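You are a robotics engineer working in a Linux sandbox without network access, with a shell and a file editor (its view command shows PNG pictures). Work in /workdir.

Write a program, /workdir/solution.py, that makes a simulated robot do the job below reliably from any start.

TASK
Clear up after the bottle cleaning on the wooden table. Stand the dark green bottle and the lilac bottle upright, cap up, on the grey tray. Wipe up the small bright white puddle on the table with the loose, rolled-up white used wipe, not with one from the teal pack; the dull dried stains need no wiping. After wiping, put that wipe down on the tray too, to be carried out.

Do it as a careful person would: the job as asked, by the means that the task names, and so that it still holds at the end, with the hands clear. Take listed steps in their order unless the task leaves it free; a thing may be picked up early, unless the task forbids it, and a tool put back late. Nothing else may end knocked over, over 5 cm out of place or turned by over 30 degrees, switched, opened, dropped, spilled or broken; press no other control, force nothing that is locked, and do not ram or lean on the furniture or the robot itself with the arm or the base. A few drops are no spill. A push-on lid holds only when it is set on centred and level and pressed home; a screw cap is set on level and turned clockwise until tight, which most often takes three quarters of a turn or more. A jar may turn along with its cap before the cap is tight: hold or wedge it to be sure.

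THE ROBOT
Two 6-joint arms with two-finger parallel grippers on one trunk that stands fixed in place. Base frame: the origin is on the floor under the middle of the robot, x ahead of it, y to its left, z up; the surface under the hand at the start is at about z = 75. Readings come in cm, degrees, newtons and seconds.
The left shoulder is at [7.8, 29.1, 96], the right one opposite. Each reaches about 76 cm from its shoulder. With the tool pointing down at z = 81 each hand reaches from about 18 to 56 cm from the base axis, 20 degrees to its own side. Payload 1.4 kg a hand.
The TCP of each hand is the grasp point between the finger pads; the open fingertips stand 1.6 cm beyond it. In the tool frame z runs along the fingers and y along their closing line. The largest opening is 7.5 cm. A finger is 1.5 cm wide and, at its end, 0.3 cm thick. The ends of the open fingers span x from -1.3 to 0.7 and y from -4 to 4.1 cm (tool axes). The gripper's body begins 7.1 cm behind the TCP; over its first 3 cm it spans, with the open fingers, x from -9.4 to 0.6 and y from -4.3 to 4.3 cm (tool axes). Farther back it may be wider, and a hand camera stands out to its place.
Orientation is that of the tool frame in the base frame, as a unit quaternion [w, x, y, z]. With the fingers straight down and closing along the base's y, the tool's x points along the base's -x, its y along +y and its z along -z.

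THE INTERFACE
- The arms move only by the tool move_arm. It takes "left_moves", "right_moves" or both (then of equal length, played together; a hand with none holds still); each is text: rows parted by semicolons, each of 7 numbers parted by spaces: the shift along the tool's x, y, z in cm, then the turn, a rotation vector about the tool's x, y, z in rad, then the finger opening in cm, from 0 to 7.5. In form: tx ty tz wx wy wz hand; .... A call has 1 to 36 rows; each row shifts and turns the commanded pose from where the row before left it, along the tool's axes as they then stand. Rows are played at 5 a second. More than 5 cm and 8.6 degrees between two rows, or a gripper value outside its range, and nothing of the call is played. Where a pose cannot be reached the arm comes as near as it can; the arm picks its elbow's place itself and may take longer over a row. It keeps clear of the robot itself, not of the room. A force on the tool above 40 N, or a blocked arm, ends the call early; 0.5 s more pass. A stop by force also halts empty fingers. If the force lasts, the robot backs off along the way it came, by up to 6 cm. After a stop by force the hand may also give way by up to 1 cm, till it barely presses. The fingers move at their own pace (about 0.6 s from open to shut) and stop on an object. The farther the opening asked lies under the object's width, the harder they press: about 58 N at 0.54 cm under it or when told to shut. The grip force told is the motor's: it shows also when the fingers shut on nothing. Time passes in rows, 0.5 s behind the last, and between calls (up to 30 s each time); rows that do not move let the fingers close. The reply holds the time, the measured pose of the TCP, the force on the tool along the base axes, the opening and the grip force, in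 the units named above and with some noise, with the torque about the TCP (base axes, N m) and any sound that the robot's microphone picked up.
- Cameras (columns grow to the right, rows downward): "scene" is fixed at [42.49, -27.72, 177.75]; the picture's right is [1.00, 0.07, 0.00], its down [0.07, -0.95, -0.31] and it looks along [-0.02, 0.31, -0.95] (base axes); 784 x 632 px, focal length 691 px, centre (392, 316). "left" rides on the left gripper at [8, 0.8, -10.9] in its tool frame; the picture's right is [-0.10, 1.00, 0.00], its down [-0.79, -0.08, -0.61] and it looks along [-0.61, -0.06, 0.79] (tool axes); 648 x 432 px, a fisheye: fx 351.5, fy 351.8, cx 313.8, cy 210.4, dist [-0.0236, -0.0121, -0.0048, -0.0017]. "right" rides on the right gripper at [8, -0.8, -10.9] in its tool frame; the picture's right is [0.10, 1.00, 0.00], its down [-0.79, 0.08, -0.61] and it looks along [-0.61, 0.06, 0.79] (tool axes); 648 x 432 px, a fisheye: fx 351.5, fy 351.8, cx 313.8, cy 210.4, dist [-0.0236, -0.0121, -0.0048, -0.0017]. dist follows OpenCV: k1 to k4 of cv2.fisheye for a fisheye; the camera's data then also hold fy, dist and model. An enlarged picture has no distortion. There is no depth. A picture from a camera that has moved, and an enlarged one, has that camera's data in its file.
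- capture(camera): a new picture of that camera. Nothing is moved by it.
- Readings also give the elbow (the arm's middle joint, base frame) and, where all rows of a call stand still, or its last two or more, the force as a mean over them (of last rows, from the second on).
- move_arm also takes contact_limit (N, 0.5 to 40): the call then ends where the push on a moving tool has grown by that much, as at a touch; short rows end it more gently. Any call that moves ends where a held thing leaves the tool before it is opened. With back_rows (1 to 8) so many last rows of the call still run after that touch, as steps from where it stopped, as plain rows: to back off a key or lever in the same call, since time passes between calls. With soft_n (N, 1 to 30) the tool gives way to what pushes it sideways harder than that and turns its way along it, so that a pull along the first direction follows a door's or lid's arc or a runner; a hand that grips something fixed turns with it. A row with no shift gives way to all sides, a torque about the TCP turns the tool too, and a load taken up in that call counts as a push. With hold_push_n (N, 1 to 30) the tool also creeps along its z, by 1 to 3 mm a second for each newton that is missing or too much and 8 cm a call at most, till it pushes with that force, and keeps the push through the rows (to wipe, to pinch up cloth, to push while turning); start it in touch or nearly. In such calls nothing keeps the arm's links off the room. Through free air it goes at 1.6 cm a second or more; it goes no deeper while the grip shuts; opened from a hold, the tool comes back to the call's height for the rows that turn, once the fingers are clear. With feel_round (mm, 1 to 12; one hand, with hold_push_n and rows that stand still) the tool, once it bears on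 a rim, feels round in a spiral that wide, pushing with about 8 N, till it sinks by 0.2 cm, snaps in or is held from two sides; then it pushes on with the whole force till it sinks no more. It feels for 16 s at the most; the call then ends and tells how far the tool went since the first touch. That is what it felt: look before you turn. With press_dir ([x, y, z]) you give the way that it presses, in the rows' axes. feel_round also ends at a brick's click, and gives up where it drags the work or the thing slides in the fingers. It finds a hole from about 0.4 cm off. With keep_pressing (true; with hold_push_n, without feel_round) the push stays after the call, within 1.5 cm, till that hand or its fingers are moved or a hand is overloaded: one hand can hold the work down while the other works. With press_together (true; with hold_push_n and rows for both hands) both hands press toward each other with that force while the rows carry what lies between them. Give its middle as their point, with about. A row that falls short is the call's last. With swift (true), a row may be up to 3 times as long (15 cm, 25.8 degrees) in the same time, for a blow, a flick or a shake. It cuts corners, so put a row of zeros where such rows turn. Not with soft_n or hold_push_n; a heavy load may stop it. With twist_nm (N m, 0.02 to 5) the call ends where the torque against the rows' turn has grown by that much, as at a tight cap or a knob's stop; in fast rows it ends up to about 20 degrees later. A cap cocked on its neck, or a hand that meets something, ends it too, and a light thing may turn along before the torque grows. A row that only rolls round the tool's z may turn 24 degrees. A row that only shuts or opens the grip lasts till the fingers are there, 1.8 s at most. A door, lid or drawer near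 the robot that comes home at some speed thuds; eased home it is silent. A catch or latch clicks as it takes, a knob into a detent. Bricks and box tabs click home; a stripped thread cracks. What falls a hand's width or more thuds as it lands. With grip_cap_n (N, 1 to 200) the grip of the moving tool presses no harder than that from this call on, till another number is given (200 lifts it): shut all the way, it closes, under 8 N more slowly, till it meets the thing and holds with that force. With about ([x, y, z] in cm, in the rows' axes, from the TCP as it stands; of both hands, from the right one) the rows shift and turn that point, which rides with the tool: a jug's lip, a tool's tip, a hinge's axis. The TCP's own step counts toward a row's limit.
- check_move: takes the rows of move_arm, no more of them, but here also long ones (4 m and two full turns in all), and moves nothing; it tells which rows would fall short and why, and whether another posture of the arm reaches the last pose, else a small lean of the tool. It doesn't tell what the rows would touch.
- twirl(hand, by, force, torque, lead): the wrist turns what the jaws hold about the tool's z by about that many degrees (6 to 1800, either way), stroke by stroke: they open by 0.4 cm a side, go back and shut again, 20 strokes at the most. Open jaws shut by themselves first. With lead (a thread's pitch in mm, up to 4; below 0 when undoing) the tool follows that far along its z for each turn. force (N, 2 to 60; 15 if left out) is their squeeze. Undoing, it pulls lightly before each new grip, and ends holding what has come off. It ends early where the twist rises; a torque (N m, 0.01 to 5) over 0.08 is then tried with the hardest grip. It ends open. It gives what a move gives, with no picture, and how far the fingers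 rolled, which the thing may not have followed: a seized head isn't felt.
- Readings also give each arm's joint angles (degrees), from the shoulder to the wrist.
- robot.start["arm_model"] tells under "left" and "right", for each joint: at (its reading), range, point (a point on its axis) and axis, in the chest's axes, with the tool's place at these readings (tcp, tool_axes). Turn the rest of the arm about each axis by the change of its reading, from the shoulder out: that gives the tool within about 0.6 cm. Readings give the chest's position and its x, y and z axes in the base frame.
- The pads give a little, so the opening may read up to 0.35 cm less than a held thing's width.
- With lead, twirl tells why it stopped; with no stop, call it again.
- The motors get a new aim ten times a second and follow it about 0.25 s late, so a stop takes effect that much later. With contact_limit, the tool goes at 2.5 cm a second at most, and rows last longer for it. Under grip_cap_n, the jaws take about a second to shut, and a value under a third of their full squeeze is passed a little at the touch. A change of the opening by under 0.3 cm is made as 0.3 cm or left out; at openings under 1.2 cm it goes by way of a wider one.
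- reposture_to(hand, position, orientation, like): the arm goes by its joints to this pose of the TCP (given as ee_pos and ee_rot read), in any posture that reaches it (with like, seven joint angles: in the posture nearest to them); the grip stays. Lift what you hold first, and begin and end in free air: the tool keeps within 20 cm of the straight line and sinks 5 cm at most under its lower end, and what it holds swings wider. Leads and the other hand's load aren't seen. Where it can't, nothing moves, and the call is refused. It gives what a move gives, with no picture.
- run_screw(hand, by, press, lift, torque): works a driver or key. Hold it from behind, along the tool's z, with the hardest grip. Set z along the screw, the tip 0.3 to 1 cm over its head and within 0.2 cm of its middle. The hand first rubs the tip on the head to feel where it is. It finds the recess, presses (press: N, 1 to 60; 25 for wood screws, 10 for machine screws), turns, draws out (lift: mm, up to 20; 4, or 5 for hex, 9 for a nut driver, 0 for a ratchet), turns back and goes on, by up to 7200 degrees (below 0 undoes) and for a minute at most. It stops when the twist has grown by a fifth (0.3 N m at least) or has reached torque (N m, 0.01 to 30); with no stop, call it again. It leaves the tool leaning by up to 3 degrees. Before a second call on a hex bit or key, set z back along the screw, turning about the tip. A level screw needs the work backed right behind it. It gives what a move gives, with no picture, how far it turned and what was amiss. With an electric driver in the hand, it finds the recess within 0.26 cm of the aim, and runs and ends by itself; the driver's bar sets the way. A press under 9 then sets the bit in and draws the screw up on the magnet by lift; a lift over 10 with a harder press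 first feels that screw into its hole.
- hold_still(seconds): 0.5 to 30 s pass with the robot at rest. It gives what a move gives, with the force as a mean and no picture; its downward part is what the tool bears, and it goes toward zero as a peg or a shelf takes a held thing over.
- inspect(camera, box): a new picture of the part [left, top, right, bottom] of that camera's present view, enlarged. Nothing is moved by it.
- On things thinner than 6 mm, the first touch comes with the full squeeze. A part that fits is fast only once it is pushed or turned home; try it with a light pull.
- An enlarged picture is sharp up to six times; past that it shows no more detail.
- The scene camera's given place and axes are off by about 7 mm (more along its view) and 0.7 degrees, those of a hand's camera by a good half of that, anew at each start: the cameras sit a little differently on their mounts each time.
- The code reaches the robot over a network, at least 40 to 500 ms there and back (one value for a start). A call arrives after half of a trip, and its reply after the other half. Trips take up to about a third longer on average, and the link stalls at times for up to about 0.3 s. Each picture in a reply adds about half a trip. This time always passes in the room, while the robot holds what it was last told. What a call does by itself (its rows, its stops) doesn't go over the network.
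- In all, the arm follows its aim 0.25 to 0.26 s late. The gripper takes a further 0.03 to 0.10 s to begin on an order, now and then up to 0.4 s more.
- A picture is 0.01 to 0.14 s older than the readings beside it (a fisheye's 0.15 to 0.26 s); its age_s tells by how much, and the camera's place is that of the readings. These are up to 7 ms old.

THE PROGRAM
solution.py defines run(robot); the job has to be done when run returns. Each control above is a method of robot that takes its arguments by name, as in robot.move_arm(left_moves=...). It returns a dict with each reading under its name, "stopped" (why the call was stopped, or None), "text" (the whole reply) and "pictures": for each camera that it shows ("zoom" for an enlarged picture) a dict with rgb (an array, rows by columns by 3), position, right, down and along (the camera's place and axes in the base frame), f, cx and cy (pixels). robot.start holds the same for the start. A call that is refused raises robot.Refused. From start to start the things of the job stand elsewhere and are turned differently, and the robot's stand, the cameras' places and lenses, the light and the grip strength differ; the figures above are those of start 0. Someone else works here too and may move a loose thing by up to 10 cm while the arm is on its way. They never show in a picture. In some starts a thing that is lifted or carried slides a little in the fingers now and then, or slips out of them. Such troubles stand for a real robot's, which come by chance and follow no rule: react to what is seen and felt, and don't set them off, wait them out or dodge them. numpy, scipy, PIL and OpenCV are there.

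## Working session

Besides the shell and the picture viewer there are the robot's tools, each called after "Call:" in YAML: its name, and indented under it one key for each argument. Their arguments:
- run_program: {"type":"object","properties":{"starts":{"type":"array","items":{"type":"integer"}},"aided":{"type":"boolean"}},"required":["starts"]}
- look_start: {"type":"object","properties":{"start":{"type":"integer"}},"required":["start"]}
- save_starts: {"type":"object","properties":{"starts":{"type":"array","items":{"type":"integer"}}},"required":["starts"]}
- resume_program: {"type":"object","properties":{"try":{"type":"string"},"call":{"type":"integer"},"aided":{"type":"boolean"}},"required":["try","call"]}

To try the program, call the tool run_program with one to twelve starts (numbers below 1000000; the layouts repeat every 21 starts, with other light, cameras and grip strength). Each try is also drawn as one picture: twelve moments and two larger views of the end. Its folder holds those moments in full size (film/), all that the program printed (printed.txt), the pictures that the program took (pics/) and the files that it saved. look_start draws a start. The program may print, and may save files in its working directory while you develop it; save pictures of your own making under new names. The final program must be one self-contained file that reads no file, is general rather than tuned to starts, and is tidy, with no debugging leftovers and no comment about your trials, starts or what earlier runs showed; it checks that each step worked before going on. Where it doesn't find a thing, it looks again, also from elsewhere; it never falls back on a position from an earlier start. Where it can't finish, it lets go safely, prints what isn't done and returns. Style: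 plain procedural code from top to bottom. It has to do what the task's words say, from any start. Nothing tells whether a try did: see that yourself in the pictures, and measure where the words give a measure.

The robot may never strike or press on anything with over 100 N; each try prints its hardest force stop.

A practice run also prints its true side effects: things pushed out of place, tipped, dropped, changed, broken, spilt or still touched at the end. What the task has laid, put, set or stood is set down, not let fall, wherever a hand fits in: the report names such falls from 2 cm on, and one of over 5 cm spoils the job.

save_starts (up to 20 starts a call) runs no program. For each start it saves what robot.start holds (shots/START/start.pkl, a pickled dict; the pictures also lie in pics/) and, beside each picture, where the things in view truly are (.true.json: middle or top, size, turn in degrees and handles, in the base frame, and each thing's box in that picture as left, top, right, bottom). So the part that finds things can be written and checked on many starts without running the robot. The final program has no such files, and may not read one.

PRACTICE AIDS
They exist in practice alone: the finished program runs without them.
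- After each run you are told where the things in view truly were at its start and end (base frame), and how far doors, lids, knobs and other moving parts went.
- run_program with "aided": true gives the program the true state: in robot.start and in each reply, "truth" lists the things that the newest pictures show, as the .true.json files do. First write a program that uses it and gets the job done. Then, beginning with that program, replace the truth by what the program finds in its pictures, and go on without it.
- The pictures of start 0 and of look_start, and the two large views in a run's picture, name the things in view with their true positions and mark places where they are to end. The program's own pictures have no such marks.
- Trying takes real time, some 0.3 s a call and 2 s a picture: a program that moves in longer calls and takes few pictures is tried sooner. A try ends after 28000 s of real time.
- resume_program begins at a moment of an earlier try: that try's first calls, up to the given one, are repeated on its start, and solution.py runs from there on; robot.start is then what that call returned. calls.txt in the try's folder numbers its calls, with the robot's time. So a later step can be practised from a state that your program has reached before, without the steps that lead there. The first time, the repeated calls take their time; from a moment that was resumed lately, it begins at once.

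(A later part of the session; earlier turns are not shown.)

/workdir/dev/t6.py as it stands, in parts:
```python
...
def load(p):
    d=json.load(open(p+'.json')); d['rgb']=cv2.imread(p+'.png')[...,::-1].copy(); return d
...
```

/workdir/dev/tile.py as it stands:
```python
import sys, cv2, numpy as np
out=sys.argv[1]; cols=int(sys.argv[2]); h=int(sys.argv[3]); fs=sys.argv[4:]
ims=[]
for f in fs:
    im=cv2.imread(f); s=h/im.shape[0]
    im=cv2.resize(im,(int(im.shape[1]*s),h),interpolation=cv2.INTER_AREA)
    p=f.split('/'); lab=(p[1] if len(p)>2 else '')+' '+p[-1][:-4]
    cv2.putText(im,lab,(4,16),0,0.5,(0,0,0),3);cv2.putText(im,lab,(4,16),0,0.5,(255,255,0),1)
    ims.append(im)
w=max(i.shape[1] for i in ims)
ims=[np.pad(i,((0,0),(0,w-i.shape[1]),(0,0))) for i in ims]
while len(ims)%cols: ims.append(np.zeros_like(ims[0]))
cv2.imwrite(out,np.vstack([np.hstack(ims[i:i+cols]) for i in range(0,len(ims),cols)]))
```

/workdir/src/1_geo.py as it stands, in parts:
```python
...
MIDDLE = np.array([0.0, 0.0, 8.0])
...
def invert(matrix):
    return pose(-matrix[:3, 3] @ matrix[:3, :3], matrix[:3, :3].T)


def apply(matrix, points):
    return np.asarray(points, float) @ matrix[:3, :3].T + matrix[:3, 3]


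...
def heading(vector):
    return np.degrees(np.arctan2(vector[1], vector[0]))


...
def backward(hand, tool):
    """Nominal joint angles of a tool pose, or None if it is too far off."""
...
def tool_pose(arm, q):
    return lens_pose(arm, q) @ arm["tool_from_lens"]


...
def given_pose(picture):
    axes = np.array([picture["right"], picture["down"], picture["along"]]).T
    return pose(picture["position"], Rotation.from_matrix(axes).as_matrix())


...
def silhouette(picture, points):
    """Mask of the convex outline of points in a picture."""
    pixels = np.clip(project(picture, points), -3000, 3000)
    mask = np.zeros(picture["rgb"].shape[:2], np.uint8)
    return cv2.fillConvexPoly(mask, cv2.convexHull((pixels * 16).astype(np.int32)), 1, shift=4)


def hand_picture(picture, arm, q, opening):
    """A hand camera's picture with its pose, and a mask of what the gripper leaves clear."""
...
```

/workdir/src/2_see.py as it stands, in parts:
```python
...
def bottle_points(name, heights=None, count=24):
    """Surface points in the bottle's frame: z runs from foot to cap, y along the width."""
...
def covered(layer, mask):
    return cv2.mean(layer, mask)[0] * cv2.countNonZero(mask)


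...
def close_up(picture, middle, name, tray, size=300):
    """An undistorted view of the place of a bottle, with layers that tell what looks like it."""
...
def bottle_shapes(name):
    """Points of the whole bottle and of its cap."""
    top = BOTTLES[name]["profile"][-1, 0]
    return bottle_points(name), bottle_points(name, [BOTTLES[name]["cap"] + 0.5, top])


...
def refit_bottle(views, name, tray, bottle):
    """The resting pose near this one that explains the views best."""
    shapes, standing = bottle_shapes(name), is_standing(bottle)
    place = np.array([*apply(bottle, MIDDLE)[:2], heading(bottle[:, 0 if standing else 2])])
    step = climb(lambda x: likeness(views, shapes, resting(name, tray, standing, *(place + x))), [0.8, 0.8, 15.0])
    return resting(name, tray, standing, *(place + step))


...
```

```bash
cd /workdir && cat src/4_act.py; cat dev/log.py; cat dev/build.sh
```

```text
# ------------------------------------------------------------------ motion

def command(job, control, **arguments):
    """Call a control of the robot and keep its readings."""
    job["reading"] = {**job["reading"], **getattr(job["robot"], control)(**arguments)}
    return job["reading"]


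def joints_now(job, arm):
    return read_joints(job["reading"], arm["hand"])


def tool_now(job, arm):
    return tool_pose(arm, joints_now(job, arm))


def opening_now(job, arm):
    return job["reading"][arm["hand"] + "_gripper_width"]


def play(job, arm, waypoints, pace, **options):
    """Move through joint waypoints at so many cm a row. Returns why it stopped early, or None."""
    hand = arm["hand"]
    poses = [forward(hand, q)[0] for q in interpolate(hand, [joints_now(job, arm), *waypoints], pace)]
    rows = []
    for before, after in zip(poses, poses[1:]):
        step = invert(before) @ after
        rows.append(" ".join(f"{value:.4f}" for value in (*step[:3, 3], *np.radians(turn_of(step)), arm["grip"])))
    for first in range(0, len(rows), 36):
        reply = command(job, "move_arm", **{hand + "_moves": ";".join(rows[first:first + 36])}, **options)
        if len(arm["load"]) and opening_now(job, arm) < arm["least_width"]:
            arm["load"] = NO_LOAD
            raise Trouble("what the hand held has slipped out")
        if reply["stopped"]:
            return reply["stopped"]
    return None


def slide(job, arm, goal, pace=1.5, **options):
    """Move the tool along a straight line. Returns why it stopped early, or None."""
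    waypoints = straight(arm, tool_now(job, arm), goal, slack=2.0)
    if waypoints is None:
        raise Trouble("a move is out of reach")
    return play(job, arm, waypoints, pace, **options)


def settle(job, arm, goal, tolerance=0.15):
    """Take out what the soft joints leave between the tool and its goal."""
    for _ in range(6):
        error = difference(tool_now(job, arm), goal)
        if np.linalg.norm(error[:3]) < tolerance and np.linalg.norm(error[3:]) < 8 * tolerance:
            break
        slide(job, arm, nudged(tool_now(job, arm), 0.8 * error))


def creep(job, arm, start, end):
    """Follow a straight line closely, in short legs that each make up for the error of the last."""
    step = difference(start, end)
    legs = 1 + int(np.linalg.norm(step[:3]) / 2.5)
    for leg in range(1, legs + 1):
        goal = nudged(start, step * leg / legs)
        slide(job, arm, goal, 1.0, contact_limit=15)
        if np.linalg.norm(difference(tool_now(job, arm), goal)[:3]) > 1.8:
            raise Trouble("the hand is held back")
        settle(job, arm, goal, 0.4)


def touch_down(job, arm, lowest):
    """Lower the tool until it rests on something, at most to the given height. Tells whether it rests."""
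    rows = ";".join([f"0 0 0 0 0 0 {arm['grip']:.2f}"] * 4)
    stalls = 0
    for _ in range(40):
        before = tool_now(job, arm)
        if before[2, 3] < lowest:
            break
        command(job, "move_arm", **{arm["hand"] + "_moves": rows}, hold_push_n=2, press_dir=downward(before))
        stalls = stalls + 1 if before[2, 3] - tool_now(job, arm)[2, 3] < 0.2 else 0
        if stalls == 2:
            slide(job, arm, shifted(tool_now(job, arm), 0.4 * Z))
            break
    return stalls == 2


def downward(tool):
    return (-tool[2, :3]).round(3).tolist()


def travel(job, arm, things, goal):
    """Go to a posture by a way that keeps clear of the things."""
    for _ in range(2):
        way = route(arm, things, joints_now(job, arm), goal, opening_now(job, arm), arm["load"])
        if way is None:
            raise Trouble("there is no free way")
        if not play(job, arm, way, 2.5 if len(arm["load"]) else 3.5):
            return
    raise Trouble("the arm is stopped on its way")


def travel_to(job, arm, things, tool):
    q = joints_for(arm, tool, slack=1.0)
    if q is None:
        raise Trouble("a place is out of reach")
    travel(job, arm, things, q)
    settle(job, arm, tool, 0.3)


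def set_grip(job, arm, opening, force=200):
    arm["grip"] = opening
    rows = ";".join([f"0 0 0 0 0 0 {opening:.2f}"] * 3)
    command(job, "move_arm", **{arm["hand"] + "_moves": rows}, grip_cap_n=force)


def release(job, arm, opening):
    """Open the fingers, at first only a little so that the thing finds its footing between them."""
    arm["load"] = NO_LOAD
    set_grip(job, arm, min(opening_now(job, arm) + 0.6, opening))
    set_grip(job, arm, opening)


def let_go(job, arm):
    """After a trouble: put down what the hand still holds, open it and draw it back."""
    try:
        if len(arm["load"]):
            touch_down(job, arm, TABLE)
    except Trouble as trouble:
        print("While putting down:", trouble)
    release(job, arm, OPEN)
    tool = tool_now(job, arm)
    if tip_height(tool, OPEN) < TABLE + 19:
        for goal in (backed(tool), lifted(arm, tool, 10.0), backed(tool, 5.0)):
            if straight(arm, tool, goal, slack=2.0):
                slide(job, arm, goal, 1.0)
                break


# ----------------------------------------------------------------- looking

def look(job, arm):
    """A picture of the hand camera at rest."""
    command(job, "hold_still", seconds=0.5)
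    picture = job["robot"].capture(camera=arm["hand"])["pictures"][arm["hand"]]
    return hand_picture(picture, arm, joints_now(job, arm), opening_now(job, arm))


def look_from_above(job):
    spheres = np.vstack([arm_spheres(arm, joints_now(job, arm), opening_now(job, arm)) for arm in job["arms"].values()])
    return scene_picture(job["robot"].capture(camera="scene")["pictures"]["scene"], spheres)


def calibrate(job, arm):
    """Park the arms, then look at the wood from several postures and fit the working arm to what it sees."""
    for each in job["arms"].values():
        play(job, each, [PARKED], 4.0)
    reference = grain(look_from_above(job))
    pictures = []
    for q in LOOKOUTS:
        play(job, arm, [q], 4.0)
        pictures.append(look(job, arm))
        found = register(reference, pictures[-1])
        if found:
            arm["sightings"].append((joints_now(job, arm), *found))
            fit_arm(arm)
        if len(arm["sightings"]) >= 7:
            break
    play(job, arm, [PARKED], 4.0)
    if len(arm["sightings"]) < 3:
        raise Trouble("the hand camera can't be matched with the scene camera")
    fit_fingers(arm, pictures)


def search(job, arm, world, find, first_places=()):
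    """Look for a thing from above, then with the hand camera from several sides. Returns it, or None."""
    found = find(world["scene"])
    places = [*first_places, *SEARCH_PLACES]
    for place, aside in zip(places, itertools.cycle((12, -12))):
        if found is not None:
            break
        travel(job, arm, obstacles(world), lookout(arm, place, aside))
        found = find(look(job, arm))
    return found


def survey(job, arm):
    """Find everything afresh, with the arm out of the picture."""
    last = job.get("world")
    if last:
        travel(job, arm, obstacles(last), PARKED)
    scene = look_from_above(job)
    tray = find_tray(scene)
    if tray is None:
        play(job, arm, [HOME, lookout(arm, SEARCH_PLACES[-1], 0)], 3.5)
        tray = find_tray(look(job, arm))
        play(job, arm, [HOME, PARKED], 3.5)
    if tray is None:
        raise Trouble("the tray is not found")
    world = {"scene": scene, "tray": tray, "bottles": {}, "wipe": None, "clutter": find_clutter(scene, tray, {}, [])}
    for name in BOTTLES:
        def find(picture):
            return find_bottle([picture] if picture is scene else [picture, scene], name, tray)

        seen_last = [apply(last["bottles"][name], MIDDLE)] * 2 if last and name in last["bottles"] else []
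        bottle = search(job, arm, world, find, seen_last)
        if bottle is not None:
            world["bottles"][name] = bottle
    world["wipe"] = find_wipe(scene, tray, world["bottles"])
    flat_things = [thing for thing in (world["wipe"], find_puddle(scene, tray, world["bottles"])) if thing]
    world["clutter"] = find_clutter(scene, tray, world["bottles"], flat_things)
    job["world"] = world
    return world


def has_moved(world, picture):
    """Whether the tray has been moved since the survey; its new pose is then kept."""
    tray = find_tray(picture)
    if tray is None or np.abs(depth_in_tray(tray, apply(world["tray"], tray_outline(0, 0)))).max() < 2.5:
        return False
    world["tray"] = tray
    return True


# ----------------------------------------------------------------- bottles

def is_on_tray(world, name):
    bottle = world["bottles"].get(name)
    return bottle is not None and is_standing(bottle) and depth_in_tray(world["tray"], bottle[:3, 3]) > 4.5


def pick_bottle(job, arm, world, name, grasp):
    """Grasp and lift a bottle. Returns the tool's pose in the bottle's frame, and the look of its label."""
    bottle = world["bottles"][name]
    travel_to(job, arm, obstacles(world), way_in(arm, bottle, grasp_pose(world, bottle, grasp))[0])
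    views = [close_up(picture, apply(bottle, MIDDLE), name, world["tray"]) for picture in (look(job, arm), world["scene"])]
    seen = refit_bottle(views[:1], name, world["tray"], bottle)
    if not is_plausible(views[0], name, seen) or np.linalg.norm(apply(seen, MIDDLE) - apply(bottle, MIDDLE)) > 2.0:
        raise Trouble(f"the {name} bottle is no longer where it was")
    bottle = world["bottles"][name] = refit_bottle(views, name, world["tray"], seen)
    tool = grasp_pose(world, bottle, grasp)
    far, near = way_in(arm, bottle, tool)
    settle(job, arm, far, 0.3)
    creep(job, arm, far, near)
    if is_standing(bottle):
        creep(job, arm, near, tool)
        settle(job, arm, tool)
    else:
        creep(job, arm, near, shifted(tool, 1.0 * Z))
        touch_down(job, arm, tool[2, 3] - 1.2)
        if tool_now(job, arm)[2, 3] > tool[2, 3] + 1.0:
            raise Trouble(f"a finger has come down on the {name} bottle")
    set_grip(job, arm, 0.0)
    if not 4.8 < opening_now(job, arm) < 6.7:
        raise Trouble(f"the {name} bottle is not well between the fingers")
    picture = look(job, arm)
    grasp = squared(invert(bottle) @ tool_now(job, arm))
    label = unwrap(picture, markings(picture), skin(name), tool_now(job, arm) @ invert(grasp))
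    arm["load"], arm["least_width"] = bottle_load(name, grasp), 2.5
    del world["bottles"][name]
    slide(job, arm, lifted(arm, tool_now(job, arm)), 1.0)
    return grasp, label


def stand_bottle(job, arm, world, name, grasp, label):
    """Carry the held bottle to the tray and let go of it once it is seen to stand upright there."""
    place = None
    for _ in range(7):
        if place is None:
            tool = plan_standing(arm, world, name, grasp, 1.0)[1]
            if tool is None:
                raise Trouble(f"there is no place for the {name} bottle on the tray")
            place, resting_there = tool @ invert(grasp), False
            travel_to(job, arm, obstacles(world), lifted(arm, tool))
        pictures = [look(job, arm), look_from_above(job)]
        grasp = fit_held(pictures, name, world["tray"], tool_now(job, arm), grasp, label)
        arm["load"] = bottle_load(name, grasp)
        bottle, tool = tool_now(job, arm) @ invert(grasp), place @ grasp
        if resting_there and angle_between(bottle[:3, 2], Z) < 4.5 and bottle[2, 3] < TRAY_FLOOR + 1.2:
            world["bottles"][name] = bottle
            release(job, arm, OPEN)
            creep(job, arm, tool_now(job, arm), backed(tool_now(job, arm)))
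            return
        if bottle[2, 3] < TRAY_FLOOR + 2:
            slide(job, arm, lifted(arm, tool_now(job, arm), 3.0), 1.0)
        if has_moved(world, pictures[1]) or crowding(arm, obstacles(world), [tool], OPEN, 0.3) == np.inf:
            place = None
            continue
        slide(job, arm, shifted(tool, 2.0 * Z), 1.0)
        settle(job, arm, shifted(tool, 1.8 * Z), 0.4)
        touch_down(job, arm, tool[2, 3] - 0.8)
        resting_there = True
    raise Trouble(f"the {name} bottle can't be stood upright")


def move_a_bottle(job, arm, world, names):
    """Stand one of these bottles on the tray: the first that the hand can get at with room to spare."""
    for (least, leans), name in itertools.product(GRASP_DEMANDS, names):
        grasp = plan_bottle_grasp(arm, world, name, least, leans)
        if grasp is not None:
            job["tries"][name] += 1
            stand_bottle(job, arm, world, name, *pick_bottle(job, arm, world, name, grasp))
            return
    for name in names:
        job["tries"][name] += 1
    raise Trouble("no grasp is found for the " + " or ".join(names) + " bottle")


# -------------------------------------------------------------------- wipe

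def pick_wipe(job, arm, world):
    """Pinch the wipe across its roll and lift it. Returns the tool's pose at the pinch."""
    grasp = plan_wipe_grasp(arm, world)
    if grasp is None:
        raise Trouble("no grasp is found for the wipe")
    planned = world["wipe"]
    travel_to(job, arm, obstacles(world), backed(wipe_grasp_pose(world, planned, grasp)))
    wipe = find_wipe(look(job, arm), world["tray"], world["bottles"])
    if wipe is None or np.linalg.norm(wipe["middle"] - planned["middle"]) > 2.0:
        raise Trouble("the wipe is no longer where it was")
    wipe["yaw"] = planned["yaw"] + (wipe["yaw"] - planned["yaw"] + 90) % 180 - 90
    tool = wipe_grasp_pose(world, wipe, grasp)
    set_grip(job, arm, WIPE_OPENING)
    creep(job, arm, backed(tool), shifted(tool, 0.5 * Z))
    touch_down(job, arm, tool[2, 3] - 2.0)
    settle(job, arm, shifted(tool_now(job, arm), (TIP_LIFT - 0.1) * Z))
    set_grip(job, arm, 0.0, WIPE_GRIP)
    if opening_now(job, arm) < 0.2:
        raise Trouble("the wipe is not between the fingers")
    held = tool_now(job, arm)
    arm["load"], arm["least_width"], world["wipe"] = wipe_load(held), 0.15, None
    slide(job, arm, lifted(arm, held), 1.0)
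    return held


def rub(job, arm, world, held, middle, rounds):
    """Wipe to and fro over a place with a light push."""
    things = obstacles(world)
    tool = plan_wiping(arm, world, held, middle)
    if tool is None:
        raise Trouble("the puddle is out of reach")
    corners = []
    for choices in zip(*(strokes(tool, size) for size in (1.0, 0.85, 0.7, 0.5))):
        free = [corner for corner in choices if crowding(arm, things, [corner], 0.5, 0.3, arm["load"]) < np.inf]
        corners.append(free[0] if free else choices[-1])
    travel_to(job, arm, things, lifted(arm, corners[0]))
    slide(job, arm, corners[0], 1.0)
    for _ in range(rounds):
        level = (tool_now(job, arm)[2, 3] - tool[2, 3]) * Z
        legs = [straight(arm, shifted(a, level), shifted(b, level), 2.0) for a, b in zip(corners, corners[1:])]
        if None in legs:
            raise Trouble("a stroke is out of reach")
        play(job, arm, sum(legs, []), 1.3, hold_push_n=WIPING_PUSH, press_dir=downward(tool))
        slide(job, arm, shifted(corners[0], 1.5 * Z), 1.0)
        slide(job, arm, corners[0], 1.0)
    slide(job, arm, lifted(arm, tool_now(job, arm), 7.0))


def wipe_puddle(job, arm, world, held):
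    """Wipe until the wood round the puddle looks clean."""
    middle, rounds = job["puddle"], 4
    for _ in range(5):
        rub(job, arm, world, held, middle, rounds)
        travel(job, arm, obstacles(world), PARKED)
        world["scene"] = look_from_above(job)
        smears = search(job, arm, world, lambda picture: find_smears(
            picture, world["tray"], world["bottles"], job["puddle"]), [job["puddle"]] * 2)
        if smears is None:
            raise Trouble("the wiped place can't be seen")
        if len(smears) * CELL ** 2 < 0.15:
            job["wiped"] = True
            return
        middle, rounds = smears[np.linalg.norm(smears - smears.mean(0), axis=1).argmin()], 2
    raise Trouble("smears of the puddle remain")


def lay_wipe(job, arm, world, held):
    tool = plan_laying(arm, world, held)
    if tool is None:
        raise Trouble("there is no place for the wipe on the tray")
    travel_to(job, arm, obstacles(world), lifted(arm, tool))
    if has_moved(world, look_from_above(job)):
        return lay_wipe(job, arm, world, held)
    slide(job, arm, shifted(tool, 1.0 * Z), 1.0)
    touch_down(job, arm, tool[2, 3] - 2.0)
    release(job, arm, WIPE_OPENING)
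    slide(job, arm, backed(tool_now(job, arm), 7.0), 0.8)
    set_grip(job, arm, OPEN)


def use_wipe(job, arm, world):
    """Wipe up the puddle, unless that is done, and lay the wipe on the tray."""
    job["tries"]["wipe"] += 1
    if job["puddle"] is None:
        puddle = search(job, arm, world, lambda picture: find_puddle(picture, world["tray"], world["bottles"]))
        if puddle is None:
            raise Trouble("the puddle is not found")
        job["puddle"] = puddle["middle"]
    if world["wipe"] is None:
        raise Trouble("the wipe is not found")
    held = pick_wipe(job, arm, world)
    if not job["wiped"]:
        wipe_puddle(job, arm, world, held)
    lay_wipe(job, arm, world, held)


# ----------------------------------------------------------------- the job

def work_on(job, arm):
    """Survey the table and do the next step that is open. Returns False once there is none left to try."""
    world = survey(job, arm)
    astray = [name for name in ("green", "lilac") if not is_on_tray(world, name)]
    job["open"] = [f"the {name} bottle does not stand on the tray" for name in astray] + job["open"][-2:]
    for name in astray:
        job["tries"][name] += 2 * (name not in world["bottles"])
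    names = [name for name in astray if job["tries"][name] < TRIES]
    if names:
        if any(name in world["bottles"] for name in names):
            move_a_bottle(job, arm, world, [name for name in names if name in world["bottles"]])
        return True
    world["wipe"] = search(job, arm, world, lambda picture: find_wipe(picture, world["tray"], world["bottles"]))
    laid = world["wipe"] is not None and depth_in_tray(world["tray"], world["wipe"]["places"]).min() > 1.0
    if job["wiped"] and laid or job["tries"]["wipe"] >= TRIES:
        return False
    use_wipe(job, arm, world)
    return True


def run(robot):
    job = {"robot": robot, "reading": dict(robot.start), "arms": {hand: new_arm(robot.start, hand) for hand in SIDE},
           "tries": {"green": 0, "lilac": 0, "wipe": 0}, "puddle": None, "wiped": False, "open": []}
    arm = job["arms"]["left"]
    calibrate(job, arm)
    for _ in range(3 * TRIES + 2):
        try:
            if not work_on(job, arm):
                break
        except (Trouble, robot.Refused) as trouble:
            print("Trouble:", trouble)
            let_go(job, arm)


# ---- dev logging
import pickle, time, functools, traceback
np.set_printoptions(suppress=True, precision=2, linewidth=200)
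LOG = open('log.txt', 'w')
DEV = {'n': 0, 'truth': {}, 'k': 0, 'depth': 0}
def log(*a): print(' ' * DEV['depth'], *a, file=LOG, flush=True)
def keep(name, v):
    DEV['k'] += 1; pickle.dump(v, open('%02d_%s.pkl' % (DEV['k'], name), 'wb'))
class Spy:
    def __init__(self, robot): self.r = robot; self.start = robot.start; self.Refused = robot.Refused
    def __getattr__(self, name):
        def call(**kw):
            DEV['n'] += 1
            r = getattr(self.r, name)(**kw)
            for t in r.get('truth') or []:
                if isinstance(t, dict): DEV['truth'][t['name']] = t
            if name == 'move_arm' and 'left_moves' in kw and 'job' in DEV:
                T = tool_pose(DEV['job']['arms']['left'], read_joints(r, 'left'))
                log('#%d t%.0f n%d' % (DEV['n'], r['clock'], kw['left_moves'].count(';') + 1), T[:3, 3], 'F', np.array(r['left_ft_force']), 'w', r['left_gripper_width'], r['stopped'] or '')
            elif name in ('capture', 'inspect'): log('#%d' % DEV['n'], name, kw)
            return r
        return call
def brief(v):
    if isinstance(v, np.ndarray) and v.shape == (4, 4): return 'P%s z%s y%s' % (v[:3, 3], v[:3, 2], v[:3, 1])
    if isinstance(v, dict) and 'middle' in v: return '%s %.1fx%.1f yaw %.0f' % (v['middle'], v['length'], v['width'], v['yaw'])
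    if isinstance(v, dict): return ''
    if isinstance(v, tuple): return ' '.join(map(brief, v))
    if isinstance(v, np.ndarray) and v.size > 8: return 'n=%d' % len(v)
    return str(v)
def traced(name):
    f = globals()[name]
    def g(*a, **k):
        if a and isinstance(a[0], dict) and 'robot' in a[0]: DEV['job'] = a[0]
        if name in STEPS: log('>', name, *[x for x in a if isinstance(x, str)])
        DEV['depth'] += 1; t = time.time()
        try: r = f(*a, **k)
        except Trouble as e:
            log('!!', name, e); raise
        finally: DEV['depth'] -= 1
        if name not in STEPS: log('=', name, *[x for x in a if isinstance(x, str)], brief(r), '(%.1fs)' % (time.time() - t))
        if name == 'fit_held':
            B = a[3] @ invert(r); B0 = a[3] @ invert(a[4]); t = DEV['truth'].get({'green': 'dark green bottle', 'lilac': 'lilac bottle'}[a[1]])
            log('HELD', a[1], 'change', difference(B0, B), 'mid', apply(B, MIDDLE), 'tilt %.1f' % angle_between(B[:3, 2], Z), 'true', t and (t['centre'], t['tilt']))
            keep('held', (a, r, t))
        if name == 'calibrate':
            arm = a[1]; log('CAL', len(arm['sightings']), 'base', difference(pose(), arm['base']), 'off', arm['offsets'], 'lens', difference(arm['mount'], arm['lens'])); keep('arm', arm)
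        if name == 'survey': keep('world', r)
        return r
    globals()[name] = g
STEPS = ['calibrate', 'survey', 'pick_bottle', 'stand_bottle', 'pick_wipe', 'rub', 'lay_wipe', 'let_go', 'touch_down', 'creep', 'release', 'travel']
for name in STEPS + ['find_tray', 'find_bottle', 'find_wipe', 'find_puddle', 'find_smears', 'fit_held', 'plan_bottle_grasp', 'grasp_check']:
    if name in globals(): traced(name)
_run = run
def run(robot):
    _run(Spy(robot))
#!/bin/bash
cd /workdir; cat src/[1-9]_*.py "$@" > solution.py
```

```bash
cd /workdir && ls runs/013_start1 runs/013_start1/pics | head -80; cut -c1-190 runs/013_start1/log.txt | grep -v '^ *#' | head -90
```

```text
runs/013_start1:
01_arm.pkl
02_world.pkl
03_held.pkl
04_held.pkl
05_world.pkl
06_world.pkl
07_world.pkl
08_world.pkl
09_world.pkl
10_world.pkl
11_world.pkl
12_world.pkl
13_world.pkl
14_world.pkl
15_world.pkl
16_world.pkl
17_world.pkl
calls.txt
film
film.png
log.txt
pics
printed.txt
solution.py

runs/013_start1/pics:
000_left.json
000_left.png
000_right.json
000_right.png
000_scene.json
000_scene.png
004_scene.json
004_scene.png
007_left.json
007_left.png
011_left.json
011_left.png
015_left.json
015_left.png
019_left.json
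019_left.png
023_left.json
023_left.png
026_left.json
026_left.png
030_left.json
030_left.png
033_scene.json
033_scene.png
038_left.json
038_left.png
056_left.json
056_left.png
063_left.json
063_left.png
064_scene.json
064_scene.png
075_left.json
075_left.png
076_scene.json
076_scene.png
090_scene.json
090_scene.png
094_left.json
094_left.png
099_left.json
099_left.png
105_scene.json
105_scene.png
108_left.json
108_left.png
112_left.json
112_left.png
118_scene.json
118_scene.png
121_left.json
121_left.png
125_left.json
 > calibrate
 CAL 7 base [ 0.91  1.99  0.25  0.21 -0.23 -0.28] off [ 0.04  0.94  0.01  3.14 -2.47  2.65] lens [-0.08 -1.26  0.37 -0.19 -0.28 -3.92]
 > survey
  = find_tray P[41.41 -8.16  0.  ] z[0. 0. 1.] y[0.05 1.   0.  ] (0.1s)
  = find_bottle lilac P[41.27 27.94 75.  ] z[0. 0. 1.] y[-0.99  0.15  0.  ] (0.3s)
  = find_bottle green P[54.75 11.57 76.99] z[0.26 0.97 0.  ] y[-0.97  0.26  0.  ] (0.2s)
  = find_wipe [30.86 25.51 76.2 ] 10.4x2.7 yaw 158 (0.1s)
  = find_puddle [34.54 15.34 75.  ] 4.8x3.8 yaw -161 (0.1s)
 = plan_bottle_grasp green P[0. 0. 9.] z[ 0.93 -0.1  -0.34] y[0.1  0.99 0.  ] (0.2s)
 > pick_bottle green
  > travel
  > creep
  > creep
  > touch_down
 > stand_bottle green
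  > travel
  = fit_held green P[-0.58  0.06  9.1 ] z[ 0.95 -0.09 -0.3 ] y[ 0.1  1.  -0. ] (1.0s)
  HELD green change [-0.13  0.09 -0.06  1.48  2.07  0.  ] mid [ 52.   -14.02  87.8 ] tilt 2.7 true ([52.8, -13.9, 87.2], 1)
  = find_tray P[41.37 -8.17  0.  ] z[0. 0. 1.] y[0.05 1.   0.  ] (0.3s)
  > touch_down
  = fit_held green P[-0.55  0.07  9.07] z[ 0.95 -0.09 -0.29] y[ 0.1  1.  -0. ] (1.1s)
  HELD green change [-0.16  0.1   0.02  0.59  0.82 -0.01] mid [ 52.91 -14.87  84.12] tilt 2.2 true ([53.8, -14.9, 83.5], 3)
  > release
  > creep
 > survey
  > travel
  = find_tray P[41.34 -8.21  0.  ] z[0. 0. 1.] y[0.06 1.   0.  ] (0.1s)
  = find_bottle lilac P[41.23 27.99 75.  ] z[0. 0. 1.] y[-0.99  0.12  0.  ] (0.3s)
  = find_bottle green None (0.2s)
  > travel
  = find_bottle green P[ 53.84 -15.63  75.4 ] z[0. 0. 1.] y[-0.34 -0.94  0.  ] (0.9s)
  = find_wipe [30.86 25.51 76.2 ] 10.4x2.7 yaw 158 (0.1s)
  = find_puddle [34.54 15.34 75.  ] 4.8x3.9 yaw -161 (0.1s)
 = plan_bottle_grasp lilac P[0. 0. 8.] z[-0.5   0.   -0.87] y[0. 1. 0.] (0.8s)
 > pick_bottle lilac
  > travel
  !! pick_bottle the lilac bottle is no longer where it was
 > let_go
  > release
 > survey
  > travel
  = find_tray P[41.35 -8.13  0.  ] z[0. 0. 1.] y[0.05 1.   0.  ] (0.1s)
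  = find_bottle lilac P[41.28 27.94 75.  ] z[0. 0. 1.] y[-0.99  0.15  0.  ] (0.3s)
  = find_bottle green None (0.3s)
  > travel
  = find_bottle green P[ 53.77 -15.58  75.4 ] z[0. 0. 1.] y[-0.3  -0.95  0.  ] (1.0s)
  = find_wipe [30.85 25.52 76.2 ] 10.4x2.7 yaw 158 (0.1s)
  = find_puddle [34.54 15.34 75.  ] 4.8x3.8 yaw -161 (0.1s)
 = plan_bottle_grasp lilac P[0. 0. 8.] z[-0.5   0.   -0.87] y[0. 1. 0.] (0.8s)
 > pick_bottle lilac
  > travel
  !! pick_bottle the lilac bottle is no longer where it was
 > let_go
  > release
 > survey
  > travel
  = find_tray P[41.32 -8.23  0.  ] z[0. 0. 1.] y[0.05 1.   0.  ] (0.2s)
  = find_bottle lilac P[41.23 27.97 75.  ] z[0. 0. 1.] y[-0.99  0.14  0.  ] (0.3s)
  = find_bottle green None (0.3s)
  > travel
  = find_bottle green P[ 53.87 -15.7   75.4 ] z[0. 0. 1.] y[0.28 0.96 0.  ] (1.0s)
  = find_wipe [30.86 25.51 76.2 ] 10.4x2.7 yaw 158 (0.1s)
  = find_puddle [34.54 15.34 75.  ] 4.8x3.8 yaw -161 (0.1s)
 = plan_bottle_grasp lilac P[0. 0. 8.] z[-0.5   0.   -0.87] y[0. 1. 0.] (0.8s)
 > pick_bottle lilac
  > travel
  !! pick_bottle the lilac bottle is no longer where it was
 > let_go
  > release
 > survey
  > travel
  = find_tray P[41.36 -8.17  0.  ] z[0. 0. 1.] y[0.05 1.   0.  ] (0.1s)
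  = find_bottle lilac P[41.23 27.95 75.  ] z[0. 0. 1.] y[-0.99  0.13  0.  ] (0.3s)
  = find_bottle green None (0.2s)
  > travel
  = find_bottle green P[ 53.86 -15.65  75.4 ] z[0. 0. 1.] y[0.27 0.96 0.  ] (1.0s)
  = find_wipe [30.86 25.51 76.2 ] 10.4x2.7 yaw 158 (0.1s)
  = find_puddle [34.54 15.34 75.  ] 4.8x3.8 yaw -161 (0.1s)
 = plan_bottle_grasp lilac P[0. 0. 8.] z[-0.5   0.   -0.87] y[0. 1. 0.] (0.8s)
 > pick_bottle lilac
  > travel
  !! pick_bottle the lilac bottle is no longer where it was
 > let_go
  > release
 > survey
  > travel
  = find_tray P[41.26 -8.13  0.  ] z[0. 0. 1.] y[0.05 1.   0.  ] (0.1s)
  = find_bottle lilac P[41.28 27.94 75.  ] z[0. 0. 1.] y[-0.99  0.14  0.  ] (0.3s)
  = find_bottle green None (0.2s)
  > travel
```

```bash
cd /workdir && python3 dev/tile.py dev/t.png 2 432 runs/013_start1/pics/090_scene.png runs/013_start1/pics/099_left.png runs/013_start1/pics/094_left.png runs/013_start1/pics/038_left.png; ls runs/013_start1/pics | grep png | tail -32 | tr '\n' ' '
```

```text
290_scene.png 293_left.png 296_left.png 299_left.png 302_left.png 306_left.png 309_left.png 312_left.png 316_scene.png 319_left.png 322_left.png 325_left.png 328_left.png 331_left.png 335_left.png 338_left.png 342_scene.png 345_left.png 348_left.png 351_left.png 354_left.png 357_left.png 361_left.png 364_left.png 368_scene.png 371_left.png 374_left.png 377_left.png 380_left.png 383_left.png 387_left.png 390_left.png 
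```

View /workdir/dev/t.png

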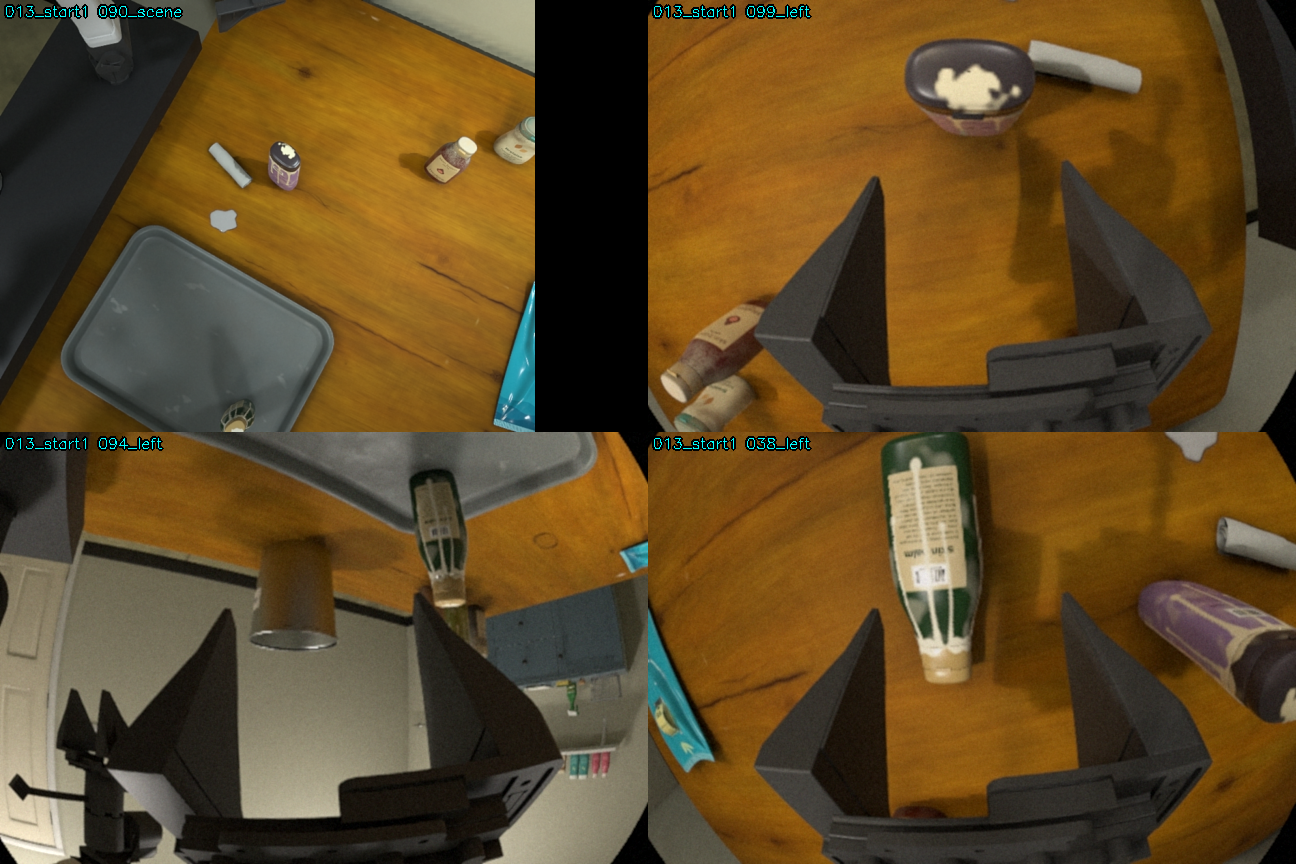

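```bash
cd /workdir && cat dev/t13.py; cat runs/013_start1/pics/099_left.json; sed -n 1,5p runs/013_start1/calls.txt; grep -n '^9[5-9]\|^10[0-2]' runs/013_start1/calls.txt | cut -c1-200; grep -n -A8 '> pick_bottle lilac' runs/013_start1/log.txt | head -12
```

```text
import sys,pickle,glob; sys.path.insert(0,'.')
src=''.join(open(f).read() for f in sorted(glob.glob('src/[1-9]_*.py'))); exec(src)
np.set_printoptions(suppress=True,precision=2,linewidth=200)
tiles=[]
for f in sys.argv[1:]:
    W=pickle.load(open(f,'rb')); p=W['scene']; m=colours(p['rgb']); b=bare_tray(p,W['tray'],m)
    u,v=project(p,W['tray'][:3,3]+75*Z).astype(int); sl=np.s_[max(v-170,0):v+170,max(u-190,0):u+190]
    def pad(a): 
        o=np.zeros((340,380,3),np.uint8); a=a if a.ndim==3 else np.repeat(a[...,None],3,-1); o[:a.shape[0],:a.shape[1]]=a; return o
    print(np.median(m['bright'][b]))
    tiles.append(np.hstack([pad(p['rgb'][sl][...,::-1]),pad(np.clip(128+300*np.log(m['bright'][sl]/np.median(m['bright'][b])),0,255).astype(np.uint8)),pad((b*120+(m['grey']&~b)*255).astype(np.uint8)[sl])]))
cv2.imwrite('dev/t.png',np.vstack(tiles))
print({k:v for k,v in (find_wipe(p,W['tray'],W['bottles']) or {}).items() if k!='places'})
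{"position": [39.17, 30.97, 104.61], "right": [-0.9394, 0.3154, -0.1338], "down": [0.2825, 0.9341, 0.2184], "along": [0.1939, 0.1674, -0.9666], "f": 351.5, "cx": 313.8, "cy": 210.4, "fy": 351.8, "dist": [-0.0236, -0.0121, -0.0048, -0.0017], "model": "fisheye", "age_s": 0.169}1 2.0 s move_arm
2 5.2 s move_arm
3 5.7 s capture
4 8.2 s move_arm
5 9.7 s hold_still
95:95 189.8 s capture
96:96 195.7 s move_arm
97:97 197.2 s hold_still
98:98 197.7 s capture
99:99 205.2 s move_arm
100:100 206.7 s hold_still
101:101 207.2 s capture
102:102 209.1 s move_arm
97: > pick_bottle lilac
98-  > travel
99-   #76 t152 n23 [41.57 33.15 92.38] F [-2.  -0.5  0.3] w 7.49 
100-  #77 t153 n1 [41.97 33.34 92.55] F [-0.2 -0.9  0.5] w 7.49 
101-  #79 capture {'camera': 'left'}
102-  !! pick_bottle the lilac bottle is no longer where it was
103- > let_go
104-  > release
105-   #80 t157 n3 [41.97 33.34 92.5 ] F [-1.5 -1.6 -0.5] w 7.49 
--
122: > pick_bottle lilac
123-  > travel
```

```bash
cd /workdir && df -h . | tail -1; nproc; cat > dev/lib.py <<'EOF'
import sys,pickle,glob,json,os
from PIL import Image
src=''.join(open(f).read() for f in sorted(glob.glob('/workdir/src/[1-9]_*.py'))); exec(src)
np.set_printoptions(suppress=True,precision=2,linewidth=200)
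def raw(run,name):
    p=json.load(open(f'{run}/pics/{name}.json')); p['rgb']=np.array(Image.open(f'{run}/pics/{name}.png').convert('RGB')); return p
def get_arm(run): return pickle.load(open(glob.glob(f'{run}/*_arm.pkl')[0],'rb'))
def hand_pic(run,n,opening=7.5):
    arm=get_arm(run); p=raw(run,'%03d_left'%n)
    q=backward('left',given_pose(p)@invert(arm['mount']))
    return hand_picture(p,arm,q,opening),tool_pose(arm,q)
def world_of(run,n): return pickle.load(open('%s/%02d_world.pkl'%(run,n),'rb'))
def draw(view,name,bottle,img=None,col=(0,255,0)):
    img=np.ascontiguousarray(view['rgb'][...,::-1]) if img is None else img
    for pts in bottle_shapes(name):
        m=silhouette(view,apply(bottle,pts)); cs,_=cv2.findContours(m,cv2.RETR_EXTERNAL,cv2.CHAIN_APPROX_NONE); cv2.drawContours(img,cs,-1,col,1)
    return img
def grey3(a,lo=-1,hi=1): return np.repeat(np.clip((a.astype(float)-lo)/(hi-lo)*255,0,255).astype(np.uint8)[...,None],3,-1)
EOF
cat > dev/t14.py <<'EOF'
exec(open('/workdir/dev/lib.py').read())
run='runs/013_start1'; W=world_of(run,5); p,T=hand_pic(run,99); b=W['bottles']['lilac']
v=close_up(p,apply(b,MIDDLE),'lilac',W['tray']); s=refit_bottle([v],'lilac',W['tray'],b)
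print(b[:3,3],s[:3,3],heading(b[:,0]),heading(s[:,0]))
inside=silhouette(v,apply(s,bottle_points('lilac'))); print(cv2.countNonZero(inside),covered(v['clear'],inside),covered(v['paint'],inside),covered(v['like'],inside),v['paint'].sum())
img=draw(v,'lilac',s,draw(v,'lilac',b,col=(0,0,255)))
cv2.imwrite('dev/t.png',np.hstack([img,grey3(v['like']),grey3(v['paint'],0,1)]))
EOF
python3 dev/t14.py
```

```text
/dev/vda        252G  2.1G   80G   3% /
2
[41.23 27.99 75.  ] [41.14 27.91 75.  ] 82.92963473928013 76.03869293408437
4277 4277.0 1.0 2960.1999492645264 1.0
```

View /workdir/dev/t.png

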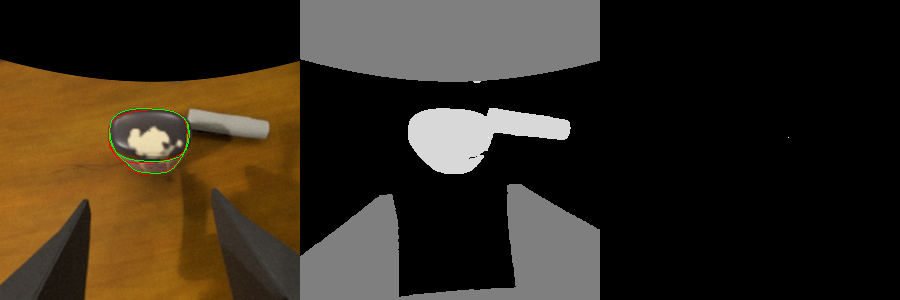

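```bash
cd /workdir && python3 dev/t13.py runs/013_start1/17_world.pkl $(ls runs/013_start3/*world.pkl | tail -3 | head -2); cut -c1-190 runs/013_start3/log.txt | grep -v '^ *#' | grep -A70 '> lay_wipe' | grep -v 'travel\|find_tray\|find_bottle'
```

```text
85.78031
75.56807
75.57446
{}
 > lay_wipe
  > touch_down
  > release
 > survey
  = find_wipe None (0.1s)
  = find_puddle None (0.1s)
 = find_wipe None (0.1s)
 = find_wipe None (0.1s)
 = find_wipe None (0.1s)
 = find_wipe None (0.1s)
 = find_wipe None (0.1s)
 = find_wipe None (0.1s)
 = find_wipe None (0.1s)
 > let_go
  > release
 > survey
  = find_wipe None (0.1s)
  = find_puddle None (0.1s)
 = find_wipe None (0.1s)
 = find_wipe None (0.1s)
 = find_wipe None (0.1s)
 = find_wipe None (0.1s)
 = find_wipe None (0.1s)
 = find_wipe None (0.1s)
 = find_wipe None (0.1s)
 > let_go
  > release
 > survey
  = find_wipe [33.96 -1.84 76.2 ] 10.8x2.3 yaw -147 (0.1s)
  = find_puddle None (0.1s)
 = find_wipe [33.96 -1.84 76.2 ] 10.8x2.3 yaw -147 (0.1s)
```

View /workdir/dev/t.png

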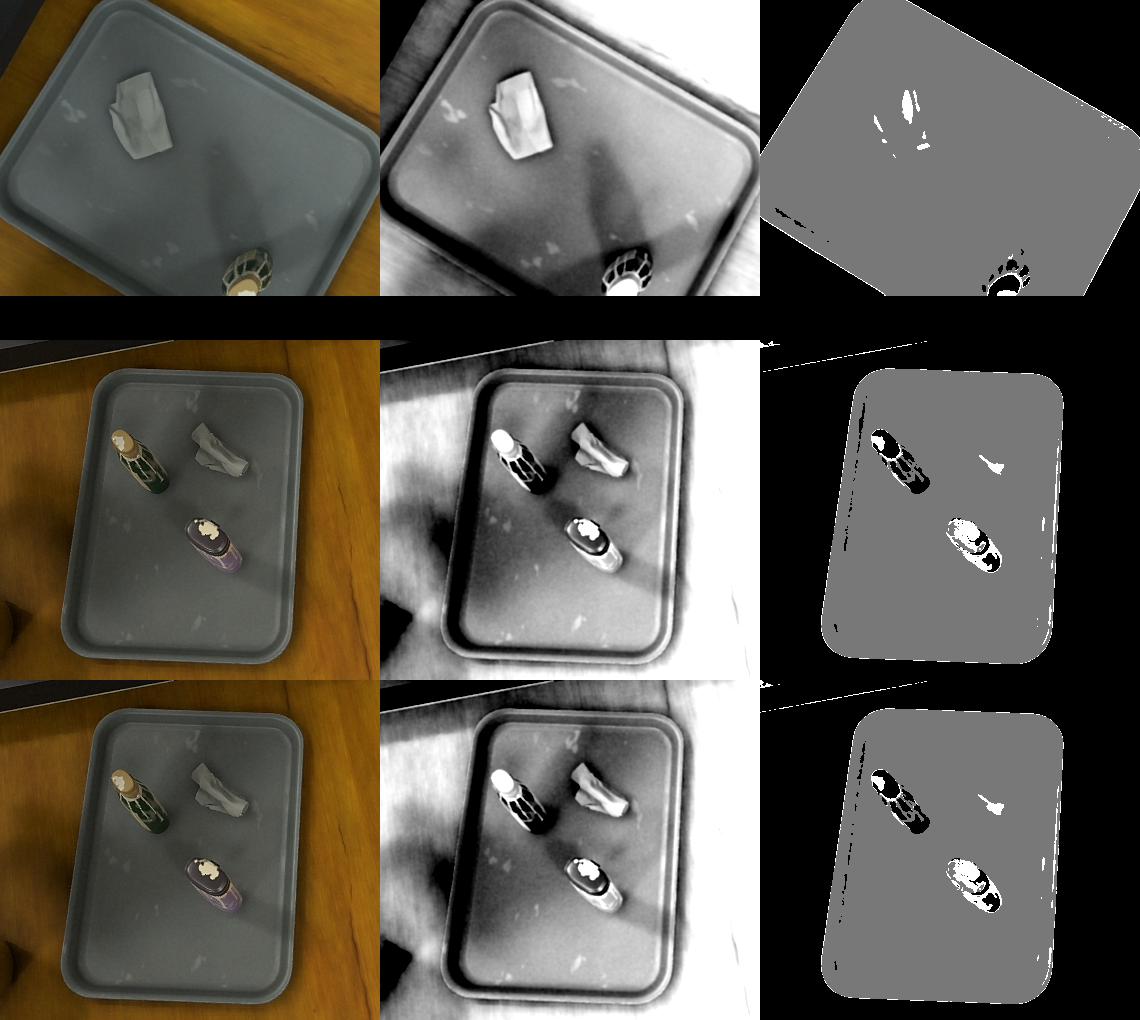

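```bash
cd /workdir && for s in 0 2; do echo == $s; grep -B14 -A3 '!! creep' runs/013_start$s/log.txt | cut -c1-170; done; for s in 0 1 2 3; do echo == $s; grep 'HELD\|CAL\|find_smears' runs/013_start$s/log.txt | cut -c1-170; tail -1 runs/013_start$s/calls.txt; done
```

```text
== 0
   #105 t155 n4 [ 37.12 -27.28  85.14] F [-0.9 -0.8  1.2] w 5.81 
   #106 t157 n4 [ 37.28 -27.55  84.93] F [-0.3  1.8  4.2] w 5.81 
   #107 t158 n4 [ 37.38 -27.71  85.04] F [-2.   2.2  4.2] w 5.81 
   #108 t160 n4 [ 37.46 -27.84  84.98] F [-2.7  3.4  3.3] w 5.79 
   #109 t160 n1 [ 37.48 -27.88  85.05] F [-1.7  4.1  2.9] w 5.79 
  #111 capture {'camera': 'left'}
  #112 capture {'camera': 'scene'}
  = fit_held green P[0.06 0.08 9.13] z[ 0.95 -0.11 -0.3 ] y[ 0.11  0.99 -0.  ] (0.9s)
  HELD green change [-0.1   0.25 -0.01  1.5   0.65  0.  ] mid [ 37.39 -27.9   83.92] tilt 1.2 true ([37.9, -26.9, 83.5], 2)
  > release
   #113 t165 n3 [ 37.49 -27.9   85.09] F [-0.7 -0.1  1.1] w 6.38 
   #114 t166 n3 [ 37.49 -27.9   85.09] F [-0.6  0.4  0.6] w 7.48 
  > creep
   #115 t168 n3 [ 36.33 -25.55  83.39] F [ 1.9 -4.6 -1.9] w 7.48 
   !! creep the hand is held back
  !! stand_bottle the hand is held back
 > let_go
  > release
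== 2
   #53 t77 n4 [ 41.99 -14.2   87.7 ] F [ 0.2 -0.2  1.3] w 5.74 
   #54 t79 n4 [ 42.16 -14.39  87.04] F [-0.2  1.   2.3] w 5.74 
   #55 t80 n4 [ 42.2  -14.45  87.03] F [ 3.2 -3.6  3.9] w 5.74 
   #56 t82 n4 [ 42.2  -14.45  87.03] F [ 2.  -2.1  3.6] w 5.74 
   #57 t82 n1 [ 42.2  -14.45  86.99] F [ 1.9 -1.2  3. ] w 5.74 
  #59 capture {'camera': 'left'}
  #60 capture {'camera': 'scene'}
  = fit_held lilac P[ 0.08 -0.03 11.3 ] z[ 0.53 -0.   -0.85] y[ 0.  1. -0.] (1.0s)
  HELD lilac change [-0.02  0.03 -0.01  0.28  0.16  0.  ] mid [ 42.21 -14.39  83.69] tilt 0.5 true ([43.1, -14.7, 82.7], 0)
  > release
   #61 t86 n3 [ 42.14 -14.37  86.82] F [-5.9  6.5 -0.9] w 6.31 
   #62 t88 n3 [ 42.29 -14.56  86.95] F [ 1.2 -0.6  0.8] w 7.49 
  > creep
   #63 t89 n3 [ 42.03 -13.96  86.53] F [-4.1  4.1 -0.2] w 7.49 stopped in row 3 (left hand): the force on the tool changed by as much as was asked; the commanded pose now
   !! creep the hand is held back
  !! stand_bottle the hand is held back
 > let_go
  > release
== 0
 CAL 7 base [ 0.2  -1.06 -0.73 -0.06 -0.48  0.15] off [ 0.22  0.33 -0.73  0.86  0.9  -0.41] lens [ 0.25  0.21  0.31  0.06 -0.04  0.58]
  HELD lilac change [ 0.17 -0.55  0.08 -3.66 -2.13 -0.01] mid [ 46.13 -11.58  88.06] tilt 4.4 true ([46.9, -10.8, 87.0], 1)
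  HELD lilac change [-0.26  0.42 -0.1   2.97  1.75  0.  ] mid [ 47.16 -12.57  83.65] tilt 1.5 true ([48.0, -11.7, 82.7], 2)
  HELD green change [-0.15  0.12 -0.11  1.1   0.48  0.  ] mid [ 36.75 -26.72  87.6 ] tilt 1.2 true ([37.2, -25.8, 87.1], 1)
  HELD green change [-0.1   0.25 -0.01  1.5   0.65  0.  ] mid [ 37.39 -27.9   83.92] tilt 1.2 true ([37.9, -26.9, 83.5], 2)
 = find_smears [] (0.0s)
193 321.6 s capture
== 1
 CAL 7 base [ 0.91  1.99  0.25  0.21 -0.23 -0.28] off [ 0.04  0.94  0.01  3.14 -2.47  2.65] lens [-0.08 -1.26  0.37 -0.19 -0.28 -3.92]
  HELD green change [-0.13  0.09 -0.06  1.48  2.07  0.  ] mid [ 52.   -14.02  87.8 ] tilt 2.7 true ([52.8, -13.9, 87.2], 1)
  HELD green change [-0.16  0.1   0.02  0.59  0.82 -0.01] mid [ 52.91 -14.87  84.12] tilt 2.2 true ([53.8, -14.9, 83.5], 3)
 = find_smears [] (0.0s)
351 737.4 s capture
== 2
 CAL 7 base [ 1.53  1.21  0.12  0.04 -0.86 -0.17] off [-0.2   1.34 -0.76  2.67 -1.51 -0.78] lens [ 0.42  0.54 -0.42 -0.03 -0.3   0.87]
  HELD lilac change [ 0.38 -0.61 -0.17 -3.14 -1.78  0.  ] mid [ 41.56 -13.56  87.7 ] tilt 3.6 true ([42.4, -13.9, 86.7], 3)
  HELD lilac change [-0.02  0.03 -0.01  0.28  0.16  0.  ] mid [ 42.21 -14.39  83.69] tilt 0.5 true ([43.1, -14.7, 82.7], 0)
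  HELD green change [-0.07 -0.33 -0.28 -2.38 -0.41 -0.01] mid [ 30.33 -27.36  87.53] tilt 1.7 true ([31.2, -27.4, 86.5], 1)
  HELD green change [ 0.01 -0.03  0.01 -0.15 -0.03 -0.  ] mid [ 31.02 -28.92  84.43] tilt 3.1 true ([32.0, -29.0, 83.5], 2)
 = find_smears n=6 (0.0s)
 = find_smears [] (0.0s)
210 359.2 s capture
== 3
 CAL 7 base [-0.12 -0.13 -0.06  0.17 -0.41  0.1 ] off [ 0.1   0.88 -1.13 -0.35  1.18 -0.2 ] lens [-0.57  0.08  0.4   0.19 -0.12  0.37]
  HELD lilac change [-0.07  0.02 -0.07  1.17  1.15  0.02] mid [48.26 -2.62 88.01] tilt 1.8 true ([48.5, -2.4, 87.3], 2)
  HELD lilac change [-0.01  0.01  0.02 -0.2  -0.2  -0.  ] mid [49.03 -3.52 83.44] tilt 2.0 true ([49.3, -3.3, 82.8], 3)
  HELD green change [ 0.09 -0.17  0.04 -1.7  -0.66 -0.01] mid [ 34.8  -10.95  88.19] tilt 1.7 true ([34.6, -10.4, 87.6], 2)
  HELD green change [-0.02  0.04 -0.02  0.63  0.24  0.01] mid [ 35.67 -12.39  83.96] tilt 2.7 true ([35.6, -11.7, 83.5], 3)
 = find_smears n=27 (0.0s)
 = find_smears [] (0.0s)
256 424.6 s capture
```

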